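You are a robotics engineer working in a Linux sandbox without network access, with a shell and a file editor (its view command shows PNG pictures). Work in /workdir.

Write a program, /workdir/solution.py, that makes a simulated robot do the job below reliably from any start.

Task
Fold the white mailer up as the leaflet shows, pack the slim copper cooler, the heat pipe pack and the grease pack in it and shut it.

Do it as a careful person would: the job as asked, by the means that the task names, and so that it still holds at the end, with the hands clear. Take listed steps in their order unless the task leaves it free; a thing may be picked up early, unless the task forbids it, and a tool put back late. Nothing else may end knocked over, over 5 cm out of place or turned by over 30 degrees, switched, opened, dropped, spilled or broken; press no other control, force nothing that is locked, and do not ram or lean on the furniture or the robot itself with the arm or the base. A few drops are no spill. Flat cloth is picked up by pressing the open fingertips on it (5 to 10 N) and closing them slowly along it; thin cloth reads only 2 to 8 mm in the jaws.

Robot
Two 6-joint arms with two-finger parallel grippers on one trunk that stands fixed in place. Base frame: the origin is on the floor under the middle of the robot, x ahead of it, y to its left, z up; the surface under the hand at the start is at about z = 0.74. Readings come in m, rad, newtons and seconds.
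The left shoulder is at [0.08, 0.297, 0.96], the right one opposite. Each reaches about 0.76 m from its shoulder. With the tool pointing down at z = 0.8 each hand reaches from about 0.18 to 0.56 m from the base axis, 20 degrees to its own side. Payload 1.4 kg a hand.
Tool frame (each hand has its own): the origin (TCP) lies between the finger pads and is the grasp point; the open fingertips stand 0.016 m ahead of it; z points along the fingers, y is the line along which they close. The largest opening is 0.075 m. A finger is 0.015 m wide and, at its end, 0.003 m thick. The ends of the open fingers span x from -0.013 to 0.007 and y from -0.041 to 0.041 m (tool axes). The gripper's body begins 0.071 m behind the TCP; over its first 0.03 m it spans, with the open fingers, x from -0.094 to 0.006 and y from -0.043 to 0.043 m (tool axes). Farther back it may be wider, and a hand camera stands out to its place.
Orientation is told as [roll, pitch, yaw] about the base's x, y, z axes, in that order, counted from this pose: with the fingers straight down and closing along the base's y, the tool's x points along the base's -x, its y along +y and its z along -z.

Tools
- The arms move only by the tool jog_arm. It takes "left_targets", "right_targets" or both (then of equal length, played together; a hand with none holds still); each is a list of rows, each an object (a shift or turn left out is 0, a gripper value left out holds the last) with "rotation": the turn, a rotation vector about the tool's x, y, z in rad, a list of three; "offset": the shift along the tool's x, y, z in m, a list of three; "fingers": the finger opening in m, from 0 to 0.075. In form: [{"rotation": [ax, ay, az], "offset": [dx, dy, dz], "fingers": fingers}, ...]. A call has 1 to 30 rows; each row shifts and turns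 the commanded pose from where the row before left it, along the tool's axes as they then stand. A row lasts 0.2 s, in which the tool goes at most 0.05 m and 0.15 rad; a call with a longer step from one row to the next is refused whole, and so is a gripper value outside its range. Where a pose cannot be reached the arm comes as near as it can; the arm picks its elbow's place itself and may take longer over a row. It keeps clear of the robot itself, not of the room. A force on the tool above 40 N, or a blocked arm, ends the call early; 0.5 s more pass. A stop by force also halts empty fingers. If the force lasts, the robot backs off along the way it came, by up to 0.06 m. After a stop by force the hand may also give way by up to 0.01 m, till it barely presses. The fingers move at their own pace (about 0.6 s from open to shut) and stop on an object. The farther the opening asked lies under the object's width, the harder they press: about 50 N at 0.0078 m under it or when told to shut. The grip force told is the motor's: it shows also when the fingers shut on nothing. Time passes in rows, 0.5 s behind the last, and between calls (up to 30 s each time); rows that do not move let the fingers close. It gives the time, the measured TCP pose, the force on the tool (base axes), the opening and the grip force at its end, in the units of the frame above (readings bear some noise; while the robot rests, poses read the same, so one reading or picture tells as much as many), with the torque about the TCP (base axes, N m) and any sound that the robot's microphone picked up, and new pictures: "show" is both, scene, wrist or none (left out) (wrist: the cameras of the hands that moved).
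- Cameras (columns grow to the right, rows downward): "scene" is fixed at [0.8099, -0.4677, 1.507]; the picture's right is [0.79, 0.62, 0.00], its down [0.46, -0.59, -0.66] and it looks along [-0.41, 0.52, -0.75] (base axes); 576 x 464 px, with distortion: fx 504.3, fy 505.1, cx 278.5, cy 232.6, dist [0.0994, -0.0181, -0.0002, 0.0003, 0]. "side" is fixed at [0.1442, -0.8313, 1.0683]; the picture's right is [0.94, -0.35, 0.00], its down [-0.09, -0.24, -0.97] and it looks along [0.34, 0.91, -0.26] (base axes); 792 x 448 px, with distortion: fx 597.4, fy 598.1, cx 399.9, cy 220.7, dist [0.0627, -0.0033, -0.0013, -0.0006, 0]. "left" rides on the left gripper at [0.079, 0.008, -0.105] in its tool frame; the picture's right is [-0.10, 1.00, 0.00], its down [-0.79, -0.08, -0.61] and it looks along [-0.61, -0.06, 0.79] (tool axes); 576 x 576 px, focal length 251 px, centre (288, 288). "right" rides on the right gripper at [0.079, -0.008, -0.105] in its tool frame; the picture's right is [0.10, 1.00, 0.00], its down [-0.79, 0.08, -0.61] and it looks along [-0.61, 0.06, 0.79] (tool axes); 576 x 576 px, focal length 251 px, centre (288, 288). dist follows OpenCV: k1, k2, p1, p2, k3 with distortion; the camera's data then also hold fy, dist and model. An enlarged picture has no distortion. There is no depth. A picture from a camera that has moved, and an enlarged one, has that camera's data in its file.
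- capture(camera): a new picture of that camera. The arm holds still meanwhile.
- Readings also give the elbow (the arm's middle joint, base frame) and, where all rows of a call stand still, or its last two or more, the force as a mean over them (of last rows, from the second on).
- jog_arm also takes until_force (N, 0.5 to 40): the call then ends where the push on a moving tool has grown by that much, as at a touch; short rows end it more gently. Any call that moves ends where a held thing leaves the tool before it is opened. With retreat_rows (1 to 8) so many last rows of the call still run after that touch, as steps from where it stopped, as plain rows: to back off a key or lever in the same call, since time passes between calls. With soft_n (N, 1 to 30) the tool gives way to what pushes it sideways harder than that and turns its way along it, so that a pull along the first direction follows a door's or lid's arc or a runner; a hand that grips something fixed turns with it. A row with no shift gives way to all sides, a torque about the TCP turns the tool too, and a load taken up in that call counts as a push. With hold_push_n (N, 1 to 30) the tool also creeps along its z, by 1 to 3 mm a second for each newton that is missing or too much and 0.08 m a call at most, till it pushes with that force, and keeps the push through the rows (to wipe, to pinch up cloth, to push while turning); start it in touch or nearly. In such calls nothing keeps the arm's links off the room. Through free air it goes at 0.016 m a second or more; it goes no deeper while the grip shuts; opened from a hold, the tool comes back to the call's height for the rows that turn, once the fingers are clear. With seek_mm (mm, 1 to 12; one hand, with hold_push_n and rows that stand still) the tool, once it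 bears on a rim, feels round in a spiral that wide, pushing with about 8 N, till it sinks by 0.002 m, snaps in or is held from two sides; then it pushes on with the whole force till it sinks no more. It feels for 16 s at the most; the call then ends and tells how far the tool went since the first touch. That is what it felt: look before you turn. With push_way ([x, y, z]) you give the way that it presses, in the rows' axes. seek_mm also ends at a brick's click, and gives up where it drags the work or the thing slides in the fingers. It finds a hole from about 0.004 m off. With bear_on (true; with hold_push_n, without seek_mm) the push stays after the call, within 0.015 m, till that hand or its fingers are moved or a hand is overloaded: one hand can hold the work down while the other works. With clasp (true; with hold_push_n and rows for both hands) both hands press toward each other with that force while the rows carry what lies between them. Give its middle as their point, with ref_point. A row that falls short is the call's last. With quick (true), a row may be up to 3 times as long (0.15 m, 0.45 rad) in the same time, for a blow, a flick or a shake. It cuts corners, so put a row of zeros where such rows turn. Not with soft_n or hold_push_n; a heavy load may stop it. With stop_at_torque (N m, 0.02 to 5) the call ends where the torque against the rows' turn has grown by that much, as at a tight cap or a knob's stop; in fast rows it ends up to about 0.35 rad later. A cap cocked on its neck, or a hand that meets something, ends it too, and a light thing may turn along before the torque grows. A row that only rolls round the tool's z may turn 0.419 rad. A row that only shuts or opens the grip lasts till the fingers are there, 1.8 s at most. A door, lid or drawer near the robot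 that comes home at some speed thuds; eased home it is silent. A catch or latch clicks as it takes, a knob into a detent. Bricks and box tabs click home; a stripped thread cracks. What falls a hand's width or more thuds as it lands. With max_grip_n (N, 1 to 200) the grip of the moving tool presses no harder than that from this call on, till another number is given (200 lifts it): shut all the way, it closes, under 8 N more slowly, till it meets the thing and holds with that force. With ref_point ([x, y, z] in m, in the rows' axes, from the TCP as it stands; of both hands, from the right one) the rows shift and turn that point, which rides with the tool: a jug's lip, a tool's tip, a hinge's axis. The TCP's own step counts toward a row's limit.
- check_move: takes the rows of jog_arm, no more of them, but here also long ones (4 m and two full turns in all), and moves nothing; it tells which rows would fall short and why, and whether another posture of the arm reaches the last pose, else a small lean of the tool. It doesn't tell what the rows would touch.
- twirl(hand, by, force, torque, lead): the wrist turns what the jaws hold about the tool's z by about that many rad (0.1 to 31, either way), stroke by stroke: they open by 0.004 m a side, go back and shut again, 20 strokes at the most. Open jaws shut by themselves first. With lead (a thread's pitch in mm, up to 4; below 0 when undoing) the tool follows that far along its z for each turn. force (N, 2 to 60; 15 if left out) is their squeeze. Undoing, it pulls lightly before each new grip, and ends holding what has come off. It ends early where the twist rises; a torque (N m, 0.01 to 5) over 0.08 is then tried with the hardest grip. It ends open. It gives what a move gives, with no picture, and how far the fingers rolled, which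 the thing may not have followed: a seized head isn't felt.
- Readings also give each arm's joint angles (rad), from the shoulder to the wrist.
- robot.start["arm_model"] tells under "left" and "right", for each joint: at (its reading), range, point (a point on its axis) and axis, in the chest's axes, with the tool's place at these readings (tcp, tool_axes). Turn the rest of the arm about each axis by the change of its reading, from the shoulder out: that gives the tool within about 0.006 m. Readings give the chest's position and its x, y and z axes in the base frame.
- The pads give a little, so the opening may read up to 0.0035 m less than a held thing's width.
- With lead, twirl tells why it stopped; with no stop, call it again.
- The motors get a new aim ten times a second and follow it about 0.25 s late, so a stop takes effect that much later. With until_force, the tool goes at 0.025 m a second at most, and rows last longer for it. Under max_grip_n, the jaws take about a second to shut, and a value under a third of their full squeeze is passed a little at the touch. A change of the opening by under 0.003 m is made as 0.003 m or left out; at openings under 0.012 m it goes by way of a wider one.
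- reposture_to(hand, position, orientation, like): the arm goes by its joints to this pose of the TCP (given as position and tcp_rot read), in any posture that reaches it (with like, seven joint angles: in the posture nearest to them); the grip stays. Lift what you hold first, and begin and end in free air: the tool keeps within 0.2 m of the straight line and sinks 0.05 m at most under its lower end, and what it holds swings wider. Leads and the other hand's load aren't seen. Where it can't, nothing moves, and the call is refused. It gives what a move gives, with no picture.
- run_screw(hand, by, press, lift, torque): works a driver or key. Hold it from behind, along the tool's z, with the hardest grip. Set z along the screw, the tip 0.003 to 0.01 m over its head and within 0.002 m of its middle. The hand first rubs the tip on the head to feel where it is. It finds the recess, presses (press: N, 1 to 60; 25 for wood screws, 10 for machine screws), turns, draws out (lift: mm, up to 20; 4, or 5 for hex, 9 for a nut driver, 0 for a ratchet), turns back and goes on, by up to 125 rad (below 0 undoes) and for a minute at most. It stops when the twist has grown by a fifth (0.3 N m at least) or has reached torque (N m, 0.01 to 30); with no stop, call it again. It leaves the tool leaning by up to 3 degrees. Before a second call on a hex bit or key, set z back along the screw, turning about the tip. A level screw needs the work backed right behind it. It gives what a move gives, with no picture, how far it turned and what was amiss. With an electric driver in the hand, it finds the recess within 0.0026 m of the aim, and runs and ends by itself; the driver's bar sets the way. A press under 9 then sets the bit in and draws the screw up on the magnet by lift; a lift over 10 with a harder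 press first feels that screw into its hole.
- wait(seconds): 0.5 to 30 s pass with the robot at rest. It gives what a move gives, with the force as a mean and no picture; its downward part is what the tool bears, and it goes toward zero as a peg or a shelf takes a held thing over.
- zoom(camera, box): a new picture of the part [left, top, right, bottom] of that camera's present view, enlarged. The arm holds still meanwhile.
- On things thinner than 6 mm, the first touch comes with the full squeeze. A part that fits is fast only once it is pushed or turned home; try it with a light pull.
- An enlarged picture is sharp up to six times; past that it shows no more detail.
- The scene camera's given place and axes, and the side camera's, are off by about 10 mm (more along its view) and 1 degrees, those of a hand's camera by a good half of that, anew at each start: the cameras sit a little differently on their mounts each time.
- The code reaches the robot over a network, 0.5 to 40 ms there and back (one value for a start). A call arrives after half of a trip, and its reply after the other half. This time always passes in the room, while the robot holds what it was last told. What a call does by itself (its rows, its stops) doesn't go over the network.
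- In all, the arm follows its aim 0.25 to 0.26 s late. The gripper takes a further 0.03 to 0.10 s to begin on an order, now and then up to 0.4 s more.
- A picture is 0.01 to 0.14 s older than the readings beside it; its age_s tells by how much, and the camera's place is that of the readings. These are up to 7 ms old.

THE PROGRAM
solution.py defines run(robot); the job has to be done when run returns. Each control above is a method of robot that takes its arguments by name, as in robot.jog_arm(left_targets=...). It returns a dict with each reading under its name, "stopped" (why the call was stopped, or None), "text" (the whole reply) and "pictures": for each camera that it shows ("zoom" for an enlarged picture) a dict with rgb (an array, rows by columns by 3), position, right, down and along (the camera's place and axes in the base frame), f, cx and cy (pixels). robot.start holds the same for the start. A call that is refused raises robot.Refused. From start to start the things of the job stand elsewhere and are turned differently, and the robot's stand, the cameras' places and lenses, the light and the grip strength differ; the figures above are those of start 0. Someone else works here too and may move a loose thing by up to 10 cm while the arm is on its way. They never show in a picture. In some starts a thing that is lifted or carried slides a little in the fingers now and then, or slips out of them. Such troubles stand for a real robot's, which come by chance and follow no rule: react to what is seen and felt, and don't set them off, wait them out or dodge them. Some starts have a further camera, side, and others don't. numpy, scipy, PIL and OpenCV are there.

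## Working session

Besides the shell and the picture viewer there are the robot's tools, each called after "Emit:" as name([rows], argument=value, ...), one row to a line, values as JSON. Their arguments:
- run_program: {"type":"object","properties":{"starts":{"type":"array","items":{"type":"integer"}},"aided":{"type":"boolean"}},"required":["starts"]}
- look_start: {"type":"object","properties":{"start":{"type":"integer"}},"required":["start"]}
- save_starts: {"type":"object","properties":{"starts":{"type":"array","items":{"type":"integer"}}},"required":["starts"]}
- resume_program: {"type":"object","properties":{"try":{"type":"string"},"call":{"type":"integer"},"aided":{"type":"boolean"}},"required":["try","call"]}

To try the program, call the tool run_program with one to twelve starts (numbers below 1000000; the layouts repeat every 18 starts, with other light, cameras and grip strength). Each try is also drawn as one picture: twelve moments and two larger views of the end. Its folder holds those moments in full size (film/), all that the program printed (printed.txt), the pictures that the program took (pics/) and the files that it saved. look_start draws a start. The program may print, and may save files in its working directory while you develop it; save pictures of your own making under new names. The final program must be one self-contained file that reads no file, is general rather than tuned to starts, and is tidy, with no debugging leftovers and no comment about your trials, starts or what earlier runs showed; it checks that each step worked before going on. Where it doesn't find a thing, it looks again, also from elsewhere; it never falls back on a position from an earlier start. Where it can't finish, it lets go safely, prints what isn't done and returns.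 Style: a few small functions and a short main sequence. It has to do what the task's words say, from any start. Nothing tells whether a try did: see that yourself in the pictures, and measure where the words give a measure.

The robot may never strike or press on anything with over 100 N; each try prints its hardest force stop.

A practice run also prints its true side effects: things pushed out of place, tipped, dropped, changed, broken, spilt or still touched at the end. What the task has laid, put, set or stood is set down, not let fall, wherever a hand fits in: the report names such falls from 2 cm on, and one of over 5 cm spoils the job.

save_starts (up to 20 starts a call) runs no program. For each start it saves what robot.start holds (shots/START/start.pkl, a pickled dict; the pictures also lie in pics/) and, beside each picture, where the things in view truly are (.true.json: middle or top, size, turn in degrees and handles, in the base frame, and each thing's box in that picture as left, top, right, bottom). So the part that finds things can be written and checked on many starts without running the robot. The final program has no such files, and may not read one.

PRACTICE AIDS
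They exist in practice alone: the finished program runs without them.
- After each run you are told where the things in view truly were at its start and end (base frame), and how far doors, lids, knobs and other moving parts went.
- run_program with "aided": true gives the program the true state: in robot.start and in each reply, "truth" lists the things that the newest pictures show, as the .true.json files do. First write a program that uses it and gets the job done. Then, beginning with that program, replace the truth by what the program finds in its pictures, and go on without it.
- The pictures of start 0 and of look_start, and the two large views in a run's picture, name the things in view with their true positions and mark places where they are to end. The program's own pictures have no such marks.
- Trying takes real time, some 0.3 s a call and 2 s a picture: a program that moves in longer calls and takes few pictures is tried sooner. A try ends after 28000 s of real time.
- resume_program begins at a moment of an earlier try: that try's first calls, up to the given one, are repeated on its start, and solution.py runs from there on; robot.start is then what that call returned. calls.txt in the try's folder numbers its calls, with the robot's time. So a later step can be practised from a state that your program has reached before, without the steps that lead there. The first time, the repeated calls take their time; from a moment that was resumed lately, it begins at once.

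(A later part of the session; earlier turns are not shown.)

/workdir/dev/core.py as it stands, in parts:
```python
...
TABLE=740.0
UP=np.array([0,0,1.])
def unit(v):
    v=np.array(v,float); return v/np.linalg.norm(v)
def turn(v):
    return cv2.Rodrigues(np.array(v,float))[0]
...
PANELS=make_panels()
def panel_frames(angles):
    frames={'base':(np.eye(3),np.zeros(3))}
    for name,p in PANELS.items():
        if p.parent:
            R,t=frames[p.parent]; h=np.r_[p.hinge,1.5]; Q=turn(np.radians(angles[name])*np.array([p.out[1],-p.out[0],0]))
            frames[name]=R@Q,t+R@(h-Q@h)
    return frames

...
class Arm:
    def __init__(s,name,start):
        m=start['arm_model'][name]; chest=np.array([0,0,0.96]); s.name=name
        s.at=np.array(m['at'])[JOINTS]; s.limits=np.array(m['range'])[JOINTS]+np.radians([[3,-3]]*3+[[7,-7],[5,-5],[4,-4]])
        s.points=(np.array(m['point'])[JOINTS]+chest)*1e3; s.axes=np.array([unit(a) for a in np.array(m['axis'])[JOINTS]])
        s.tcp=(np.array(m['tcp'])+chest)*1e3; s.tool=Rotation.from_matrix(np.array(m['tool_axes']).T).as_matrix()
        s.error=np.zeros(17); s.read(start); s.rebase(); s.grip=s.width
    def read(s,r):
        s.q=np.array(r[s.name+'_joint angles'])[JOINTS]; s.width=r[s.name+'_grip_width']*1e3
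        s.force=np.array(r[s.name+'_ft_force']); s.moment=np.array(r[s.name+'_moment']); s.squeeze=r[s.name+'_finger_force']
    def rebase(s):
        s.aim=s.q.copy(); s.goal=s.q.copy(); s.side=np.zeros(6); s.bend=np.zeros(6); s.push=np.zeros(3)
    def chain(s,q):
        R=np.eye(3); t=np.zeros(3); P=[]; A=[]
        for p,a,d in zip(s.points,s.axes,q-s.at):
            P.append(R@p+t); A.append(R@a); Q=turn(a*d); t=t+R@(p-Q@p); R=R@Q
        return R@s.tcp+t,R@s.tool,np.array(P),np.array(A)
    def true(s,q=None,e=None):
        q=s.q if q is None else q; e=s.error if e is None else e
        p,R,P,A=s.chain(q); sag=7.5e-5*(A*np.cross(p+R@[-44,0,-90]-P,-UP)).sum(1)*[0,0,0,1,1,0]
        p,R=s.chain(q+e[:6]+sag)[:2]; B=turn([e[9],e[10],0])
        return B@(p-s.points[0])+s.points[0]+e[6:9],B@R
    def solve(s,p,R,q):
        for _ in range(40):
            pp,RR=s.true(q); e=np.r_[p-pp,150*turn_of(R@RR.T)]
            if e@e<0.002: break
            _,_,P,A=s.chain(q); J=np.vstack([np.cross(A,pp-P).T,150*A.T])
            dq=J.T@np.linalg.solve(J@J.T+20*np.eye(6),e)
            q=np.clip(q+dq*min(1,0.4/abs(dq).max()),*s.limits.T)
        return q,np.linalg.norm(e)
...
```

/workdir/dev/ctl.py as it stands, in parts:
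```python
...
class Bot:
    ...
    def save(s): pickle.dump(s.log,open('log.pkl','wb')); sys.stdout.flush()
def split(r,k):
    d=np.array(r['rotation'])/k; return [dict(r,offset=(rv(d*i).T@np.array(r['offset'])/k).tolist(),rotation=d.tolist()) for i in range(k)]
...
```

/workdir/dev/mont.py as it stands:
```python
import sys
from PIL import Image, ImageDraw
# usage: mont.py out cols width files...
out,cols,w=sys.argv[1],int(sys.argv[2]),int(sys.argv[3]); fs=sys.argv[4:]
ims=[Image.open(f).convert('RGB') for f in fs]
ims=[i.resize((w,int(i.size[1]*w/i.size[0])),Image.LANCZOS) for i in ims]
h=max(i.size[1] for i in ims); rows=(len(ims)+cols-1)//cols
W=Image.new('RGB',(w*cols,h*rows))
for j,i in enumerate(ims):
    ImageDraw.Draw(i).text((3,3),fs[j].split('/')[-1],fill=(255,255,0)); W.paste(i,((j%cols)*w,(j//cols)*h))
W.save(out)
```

View /workdir/pics/m.png

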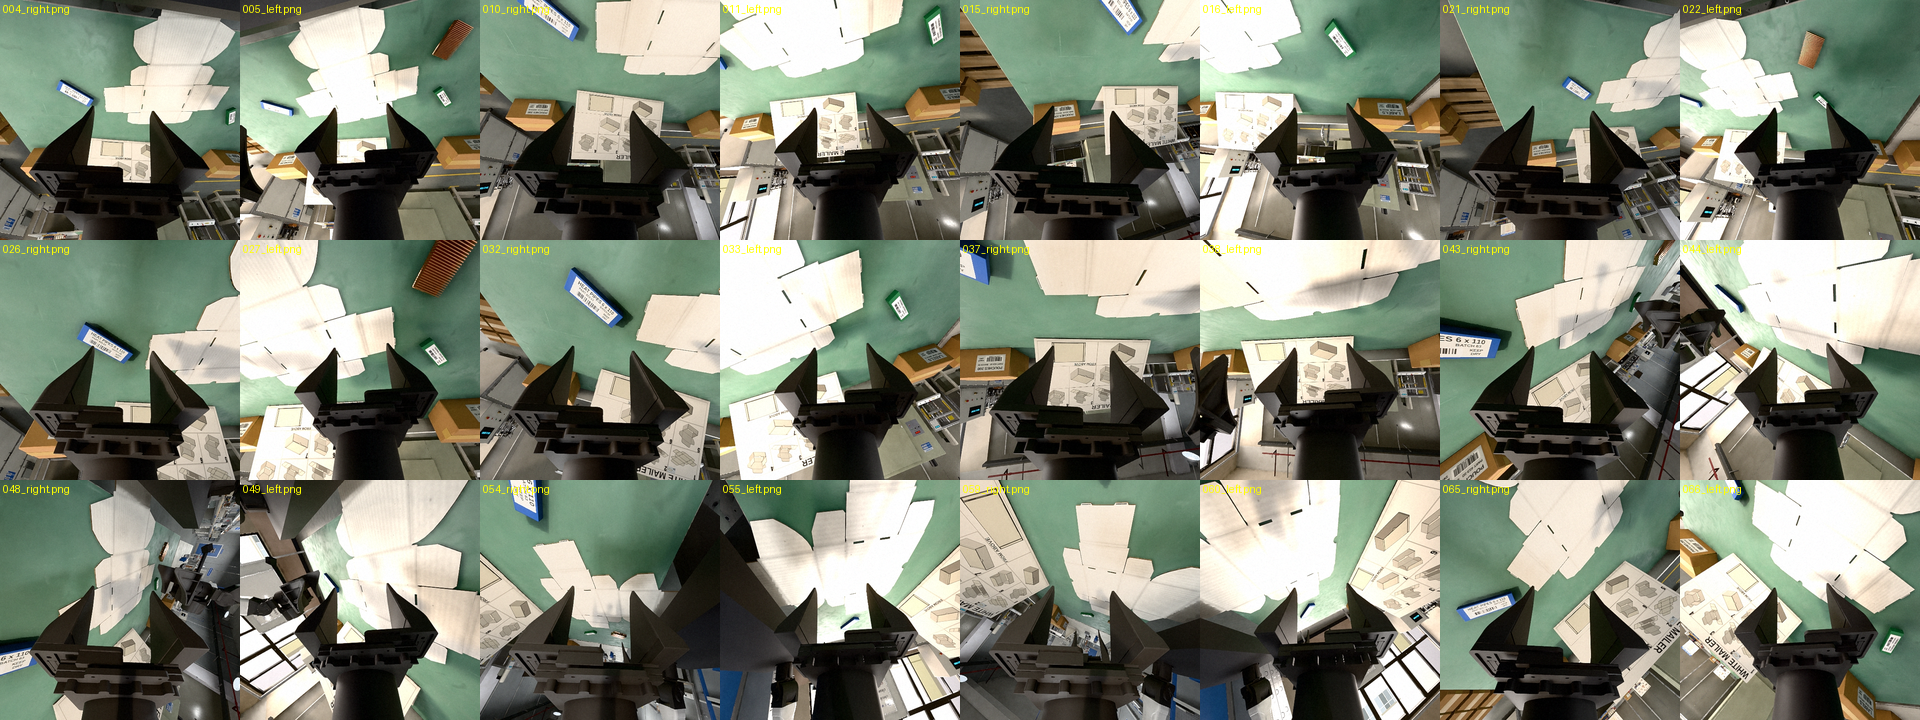

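```bash
cd /workdir; python3 dev/mont.py pics/m.png 2 576 runs/071_start11/pics/004_right.png runs/071_start11/pics/005_left.png; python3 -c "
import pickle,numpy as np,sys
sys.path.insert(0,'dev')
from core import *
np.set_printoptions(precision=2,suppress=True)
for s in range(18):
    d=pickle.load(open(f'shots/{s}/start.pkl','rb')); o=[]
    for n in('right','left'):
        c=d['pictures'][n]; a=Arm(n,d); p,R=a.chain(a.q)[:2]
        o+=[round(c['f'],1),c['cx'],c.get('dist'),c['rgb'].shape[0],(R.T@(np.array(c['position'])*1e3-p)).round(),R.T@c['along']]
    print(s,*o)
"
```

```text
0 251.1 288.0 None 576 [  79.   -7. -104.] [-0.61  0.06  0.79] 251.1 288.0 None 576 [  79.    7. -104.] [-0.61 -0.06  0.79]
1 251.1 288.0 None 576 [  79.   -7. -104.] [-0.61  0.06  0.79] 251.1 288.0 None 576 [  79.    8. -104.] [-0.61 -0.06  0.79]
2 251.1 288.0 None 576 [  80.   -7. -104.] [-0.61  0.06  0.79] 251.1 288.0 None 576 [  79.    7. -104.] [-0.61 -0.06  0.79]
3 251.1 288.0 None 576 [  79.   -8. -104.] [-0.61  0.06  0.79] 251.1 288.0 None 576 [  79.    7. -104.] [-0.61 -0.06  0.79]
4 251.1 288.0 None 576 [  79.   -8. -104.] [-0.61  0.06  0.79] 251.1 288.0 None 576 [  79.    8. -104.] [-0.61 -0.06  0.79]
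5 251.1 288.0 None 576 [  80.   -9. -104.] [-0.61  0.06  0.79] 251.1 288.0 None 576 [  79.    8. -104.] [-0.61 -0.06  0.79]
6 251.1 288.0 None 576 [  79.   -8. -104.] [-0.61  0.06  0.79] 251.1 288.0 None 576 [  79.    8. -104.] [-0.61 -0.06  0.79]
7 251.1 288.0 None 576 [  79.   -7. -104.] [-0.61  0.06  0.79] 251.1 288.0 None 576 [  79.    7. -104.] [-0.61 -0.06  0.79]
8 251.1 288.0 None 576 [  79.   -8. -104.] [-0.61  0.06  0.79] 251.1 288.0 None 576 [  79.    8. -104.] [-0.61 -0.06  0.79]
9 251.1 288.0 None 576 [  79.   -7. -104.] [-0.61  0.06  0.79] 251.1 288.0 None 576 [  79.    7. -104.] [-0.61 -0.06  0.79]
10 251.1 288.0 None 576 [  80.   -8. -104.] [-0.61  0.06  0.79] 251.1 288.0 None 576 [  79.    8. -104.] [-0.61 -0.06  0.79]
11 251.1 288.0 None 576 [  79.   -8. -104.] [-0.61  0.06  0.79] 251.1 288.0 None 576 [ 75.   7. -98.] [-0.61 -0.06  0.79]
12 251.1 288.0 None 576 [  78.   -8. -104.] [-0.61  0.06  0.79] 251.1 288.0 None 576 [  79.    8. -104.] [-0.61 -0.06  0.79]
13 251.1 288.0 None 576 [  80.   -9. -104.] [-0.61  0.06  0.79] 251.1 288.0 None 576 [  79.    8. -104.] [-0.61 -0.06  0.79]
14 251.1 288.0 None 576 [  79.   -7. -104.] [-0.61  0.06  0.79] 251.1 288.0 None 576 [  79.    7. -104.] [-0.61 -0.06  0.79]
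15 251.1 288.0 None 576 [  80.   -8. -104.] [-0.61  0.06  0.79] 251.1 288.0 None 576 [  80.    8. -103.] [-0.61 -0.06  0.79]
16 251.1 288.0 None 576 [  80.   -8. -104.] [-0.61  0.06  0.79] 251.1 288.0 None 576 [  79.    8. -104.] [-0.61 -0.06  0.79]
17 251.1 288.0 None 576 [  79.   -8. -104.] [-0.61  0.06  0.79] 251.1 288.0 None 576 [  79.    8. -104.] [-0.61 -0.06  0.79]
```

View /workdir/pics/m.png

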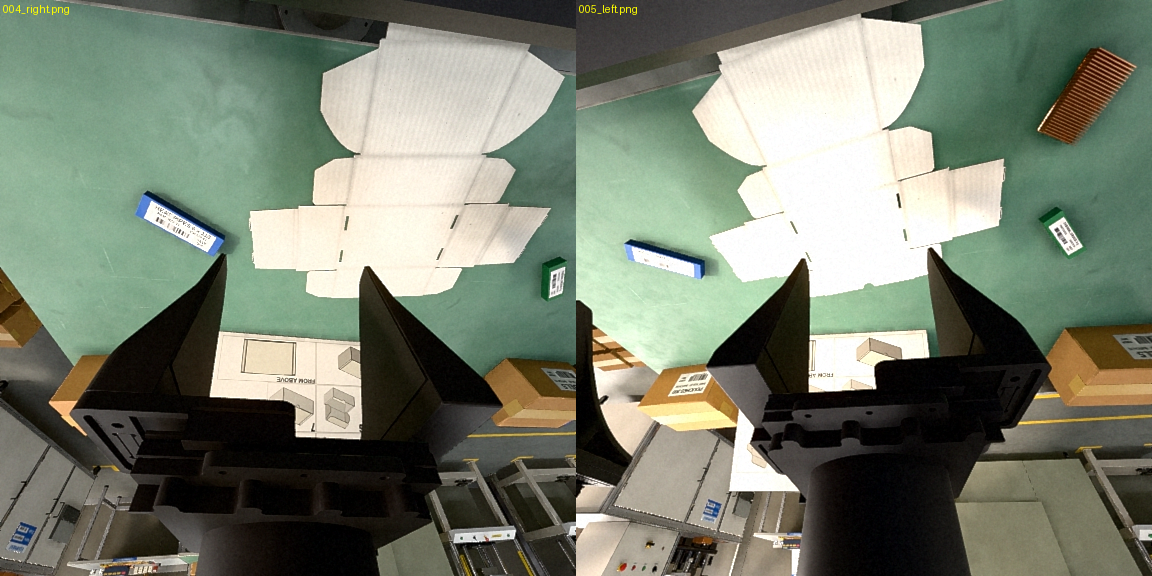

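```bash
cd /workdir; python3 - <<'EOF'
import re
s=open('dev/core.py').read()
s=s.replace("""        s.error=np.zeros(17); s.read(start); s.rebase(); s.grip=s.width
""","""        s.error=np.zeros(17); s.read(start); s.rebase(); s.grip=s.width
        c=start['pictures'][name]; p,R=s.chain(s.q)[:2]
        s.mount=R.T@(np.array(c['position'])*1e3-p),Rotation.from_matrix(R.T@np.stack([c['right'],c['down'],c['along']],1)).as_matrix()
    def camera(s):
        return s.mount[0]+s.error[11:14],s.mount[1]@turn(s.error[14:17])
""")
open('dev/core.py','w').write(s)
EOF
cat > dev/see.py <<'EOF'
from core import *
NAMES=list(PANELS)
def panel_map():
    ids=np.full((440,490),-1,np.int32)
    for i,p in enumerate(PANELS.values()): cv2.fillPoly(ids,[np.round(np.array(p.outline)+[245,135]).astype(np.int32)],i)
    return ids
def edge_points():
    out=[]
    for i,p in enumerate(PANELS.values()):
        for a,b in zip(np.array(p.outline),np.roll(p.outline,-1,0)):
            n=int(np.linalg.norm(b-a)/7)
            out+=[[i,*(a+(b-a)*(k+.5)/n),0,*unit(b-a),0] for k in range(n)]
    out=np.array(out); return out[:,0].astype(int),out[:,1:4],out[:,4:]
PANEL_MAP=panel_map(); EDGE_PANEL,EDGE_POINT,EDGE_WAY=edge_points()
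def sample(image,uv):
    uv=uv.astype('f4'); shape=uv.shape[:-1]; uv=uv.reshape(len(uv),-1,2)
    return cv2.remap(image,uv,None,cv2.INTER_LINEAR).reshape(shape+image.shape[2:])
class Mailer:
    def __init__(s): s.place=np.array([0,0,-np.pi/2]); s.angles=np.zeros(len(NAMES))
    def __getitem__(s,n): return s.angles[NAMES.index(n)]
    def __setitem__(s,n,a): s.angles[NAMES.index(n)]=a
    def frame(s): return turn([0,0,s.place[2]]),np.r_[s.place[:2],TABLE]
    def panels(s):
        M,o=s.frame(); R,t=zip(*panel_frames(s).values()); return M@np.array(R),np.array(t)@M.T+o
    def hit(s,eye,rays):
        """Which of the rays from the eye meet a panel."""
        met=np.zeros(rays.shape[:-1],bool)
        for i,(R,t) in enumerate(zip(*s.panels())):
            e,d=(eye-t)@R,rays@R; k=(3*(e[2]>1.5)-e[2])/(d[...,2]+1e-12)
            u,v=[np.clip(e[j]+k*d[...,j]+o,0,n).astype(int) for j,o,n in((0,245.5,489),(1,135.5,439))]
            met|=(k>0)&(PANEL_MAP[v,u]==i)
        return met
class View:
    def __init__(s,arm,picture):
        s.arm,s.q,s.slip=arm,arm.q,np.zeros(6); s.f=picture['f']; s.centre=np.array([picture['cx'],picture['cy']])-.5
        s.rgb=cv2.GaussianBlur(picture['rgb'].astype('f4'),(0,0),.6); s.pale=s.rgb.min(2)
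        log=np.log(cv2.GaussianBlur(s.rgb,(0,0),.8)+4); green=log[...,1]-(log[...,0]+log[...,2])/2; lit=s.rgb.max(2)>55
        level=np.median(green[lit&(green>.07)]) if (lit&(green>.07)).mean()>.02 else .17
        s.level=level; s.card=(np.clip((.012+.42*level-green)/(.2*level),-1,1)*lit).astype('f4'); s.green=green
    def pose(s):
        p,R=s.arm.true(s.q); c,C=s.arm.camera(); return p+R@c+s.slip[:3],R@C@turn(s.slip[3:])
    def pixels(s,points,pose=None):
        eye,C=pose or s.pose(); d=(points-eye)@C; return s.centre+s.f*d[...,:2]/np.maximum(d[...,2:],1e-3)
    def rays(s,uv):
        eye,C=s.pose(); return eye,np.concatenate([(uv-s.centre)/s.f,np.ones(uv.shape[:-1]+(1,))],-1)@C.T
    def outline(s,mailer,reach):
        """Pairs the model's silhouette with card-to-mat edges within reach; gives the function for what is left between them."""
        R,t=[a[EDGE_PANEL] for a in mailer.panels()]; flat=EDGE_POINT+3*UP*(np.einsum('ni,ni->n',s.pose()[0]-t,R[:,:,2])>1.5)[:,None]
        P=np.einsum('nij,nj->ni',R,flat)+t; uv=s.pixels(P); n=(s.pixels(P+np.einsum('nij,nj->ni',R,EDGE_WAY))-uv)[:,::-1]*[1,-1]
        n/=np.linalg.norm(n,axis=1)[:,None]+1e-9
        far=reach/2+5; met=mailer.hit(*s.rays(uv[:,None]+np.array([-far,-3,3,far])[:,None]*n[:,None])); n[met[:,2]]*=-1
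        free=(met[:,1]&~met[:,2]&~met[:,3])|(met[:,2]&~met[:,1]&~met[:,0])
        free&=(abs(uv-s.centre)<s.centre-5).all(1)
        steps=np.arange(-reach-3,reach+3.1,.5); line=uv[:,None]+steps[:,None]*n[:,None]; pale,card=sample(s.pale,line),sample(s.card,line)
        drop=pale[:,4:-8]-pale[:,8:-4]; score=drop*(card[:,:-12]>0)*(card[:,12:]<0); i=np.arange(len(uv)); k=np.clip(score.argmax(1),1,drop.shape[1]-2)
        a,b,c=drop[i,k-1],drop[i,k],drop[i,k+1]; off=steps[k+6]+.5*np.clip(.5*(a-c)/np.minimum(a-2*b+c,-1e-6),-1,1)
        ok=free&(score[i,k]>12); seen,n,flat,ids=(uv+off[:,None]*n)[ok],n[ok],flat[ok],EDGE_PANEL[ok]
        s.debug=uv[free],seen,ids
        def miss():
            R,t=mailer.panels(); return ((s.pixels(np.einsum('nij,nj->ni',R[ids],flat)+t[ids])-seen)*n).sum(1)
        return miss
def descend(terms,free):
    """One robust Gauss-Newton step. terms: (misses, their scale, arrays they depend on); free: (array, expected, spread)."""
    knobs=[(a,i,mean[i],spread[i]) for a,mean,spread in free for i in np.flatnonzero(spread)]
    H=np.eye(len(knobs)); g=np.array([(a[i]-mean)/spread for a,i,mean,spread in knobs])
    for miss,scale,arrays in terms:
        r=miss(); J=np.zeros((len(r),len(knobs)))
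        for j,(a,i,_,spread) in enumerate(knobs):
            if any(a is b for b in arrays): a[i]+=spread*1e-4; J[:,j]=(miss()-r)*1e4; a[i]-=spread*1e-4
        w=1/(1+(r/scale/1.5)**2)**2/scale**2; H+=J.T*w@J; g+=J.T*w@r
    for (a,i,_,spread),d in zip(knobs,np.linalg.solve(H,g)): a[i]-=d*spread
    return H,knobs
ERROR_SPREAD=np.r_[np.radians([1,1,1,4,2,2]),15,15,15,.01,.01,8,8,8,.02,.02,.02]
SLIP_SPREAD=np.r_[[.7]*3,[.003]*3]
def fit(mailer,views,reaches,spread=np.zeros(len(NAMES)),tips={}):
    free=[(mailer.place,mailer.place.copy(),[30,30,.2]),(mailer.angles,mailer.angles.copy(),spread)]
    free+=[(a.error,np.zeros(17),ERROR_SPREAD) for a in tips]+[(v.slip,np.zeros(6),SLIP_SPREAD) for v in views]
    for reach in reaches:
        terms=[(v.outline(mailer,reach),max(1,reach/3),[mailer.place,mailer.angles,v.arm.error,v.slip]) for v in views]
        for _ in range(2): H=descend(terms+[(miss,reach/10,[a.error]) for a,miss in tips.items()],free)
    return [t[0]() for t in terms],H
TIPS=np.array([[5.5,-39,15.5],[5.5,39,15.5]])
def fingertips(views):
    """Finds the open fingertips, which stay put from picture to picture; gives the function for their miss in pixels."""
    v=views[0]; still=np.percentile([w.rgb.max(2) for w in views],70,axis=0).astype('f4'); found=[]
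    for u in v.pixels(TIPS,v.arm.mount).astype(int)-35:
        big=cv2.resize(still[u[1]:u[1]+70,u[0]:u[0]+70],None,fx=8,fy=8,interpolation=cv2.INTER_CUBIC)
        rows,cols=np.nonzero(big<(np.median(big[:80])+45)/2); top=rows.min()
        found.append(u+np.array([cols[rows<top+6].mean()+.5,top])/8-.5)
    return lambda:(v.pixels(TIPS,v.arm.camera())-found).ravel()
CELL=4
GRID=np.stack(np.meshgrid(np.arange(0,900,CELL),np.arange(-660,660,CELL),[TABLE],indexing='ij'),-1)[:,:,0].astype(float)
def search(mailer,views,turns):
    """Coarse search of the whole table for the mailer's present shape, turned by each of the angles."""
    n=78; span=np.arange(-n,n+1)*CELL; M,o=mailer.frame(); near=o+np.stack(np.meshgrid(span,span,[0],indexing='ij'),-1)[:,:,0]; pairs=[]; best=(-1e9,)
    for v in views:
        eye=v.pose()[0]; inside=mailer.hit(eye,near-eye).astype('f4'); ring=cv2.dilate(inside,np.ones((15,15)))-inside
        pairs.append((sample(v.card,v.pixels(GRID)),inside/inside.sum()-ring/ring.sum()))
    for a in turns:
        spin=cv2.getRotationMatrix2D((n,n),a,1)
        score=sum(cv2.filter2D(seen,-1,cv2.warpAffine(shape,spin,shape.shape),borderType=cv2.BORDER_CONSTANT) for seen,shape in pairs)
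        best=max(best,(score.max(),a,*GRID[np.unravel_index(score.argmax(),score.shape)][:2]))
    mailer.place[:]=best[2],best[3],mailer.place[2]+np.radians(best[1]); return best[0]/len(views)
EOF
cat > dev/t_cal.py <<'EOF'
import sys,pickle,time,glob; sys.path.insert(0,'/workdir/dev')
from see import *
from PIL import Image
np.set_printoptions(precision=1,suppress=True,linewidth=200)
PO=pickle.load(open('/workdir/dev/poses.pkl','rb'))
def load(path):
    start,log=pickle.load(open(path,'rb')); arms={1:Arm('right',start),-1:Arm('left',start)}; views=[]
    for h,q,pic,T in log: arms[h].q=q; views.append(View(arms[h],pic))
    return arms,views,log
def draw(views,name='/workdir/pics/m.png',cols=8,w=240):
    T=[]
    for v in views:
        im=np.clip(v.rgb*.8,0,255).astype('u1').copy(); uv,seen,_=v.debug
        for p in uv: cv2.circle(im,tuple(np.round(p).astype(int).tolist()),2+(w<300),(255,0,0),-1)
        for p in seen: cv2.circle(im,tuple(np.round(p).astype(int).tolist()),1+(w<300),(0,0,255),-1)
        T.append(cv2.resize(im,(w,w),interpolation=cv2.INTER_AREA))
    T+=[T[0]*0]*(-len(T)%cols); Image.fromarray(np.vstack([np.hstack(T[i:i+cols]) for i in range(0,len(T),cols)])).save(name)
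def calibrate(arms,views,verbose=True):
    m=Mailer(); m.place[0]=400; t=time.time(); sc=search(m,views[:8],range(0,360,6)); p0=m.place.copy(); t1=time.time()
    tips={a:fingertips([v for v in views if v.arm is a]) for a in arms.values()}
    fit(m,views[:8],(40,30,20,10),tips=tips); r,H=fit(m,views,(30,20,12,7,4,3),tips=tips)
    if verbose:
        print('search',round(sc,2),p0*[1,1,57.3],'fit',m.place*[1,1,57.3],'t',round(t1-t),round(time.time()-t1))
        for a in arms.values():
            V=[v for v in views if v.arm is a]
            print('  ',a.name,np.degrees(a.error[:6]),a.error[6:9],np.degrees(a.error[9:11]),a.error[11:14],np.degrees(a.error[14:]),'tips',tips[a]())
            print('      in',[int((abs(x)<1.5).sum()) for x,v in zip(r,views) if v.arm is a],'rms %.2f'%np.std(np.concatenate([x[abs(x)<1.5] for x,v in zip(r,views) if v.arm is a])),'slip',np.std([v.slip*[1,1,1,573,573,573] for v in V],0),'level %.2f'%V[0].level)
    return m
if __name__=='__main__':
    for f in sys.argv[1:]:
        arms,views,log=load(f); s=int(f.split('start')[1].split('/')[0]); print(s,np.array(PO[s%18])*[1e3,1e3,57.3]); m=calibrate(arms,views)
    draw(views)
EOF
python3 dev/t_cal.py runs/071_start11/log.pkl
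```

```text
11 [394.   74.   94.9]
search 0.86 [396.  72.  96.] fit [395.7  77.9  95.1] t 2 6
   right [-0.7  0.3  0.4 -1.1 -2.8 -0.1] [2.4 0.4 0.9] [-0.  -0.5] [-3.  -4.3  2.6] [ 0.1 -0.2  0. ] tips [ 1.8  0.   0.  -0. ]
      in [159, 73, 46, 123, 66, 57, 56, 117, 142, 143, 127, 98] rms 0.32 slip [0.3 0.4 0.3 1.2 1.3 1.1] level 0.20
   left [-0.6  0.1  0.6 -1.7 -0.9 -5. ] [-2.1 -0.6  0.5] [ 0.2 -0.6] [  8.   -1.2 -20.5] [-0.2  0.1  0.4] tips [ 0.1 -0.  -0.8 -0.2]
      in [150, 98, 67, 155, 91, 85, 68, 98, 113, 104, 91, 120] rms 0.37 slip [0.5 0.3 0.3 1.1 1.3 1.2] level 0.21
```

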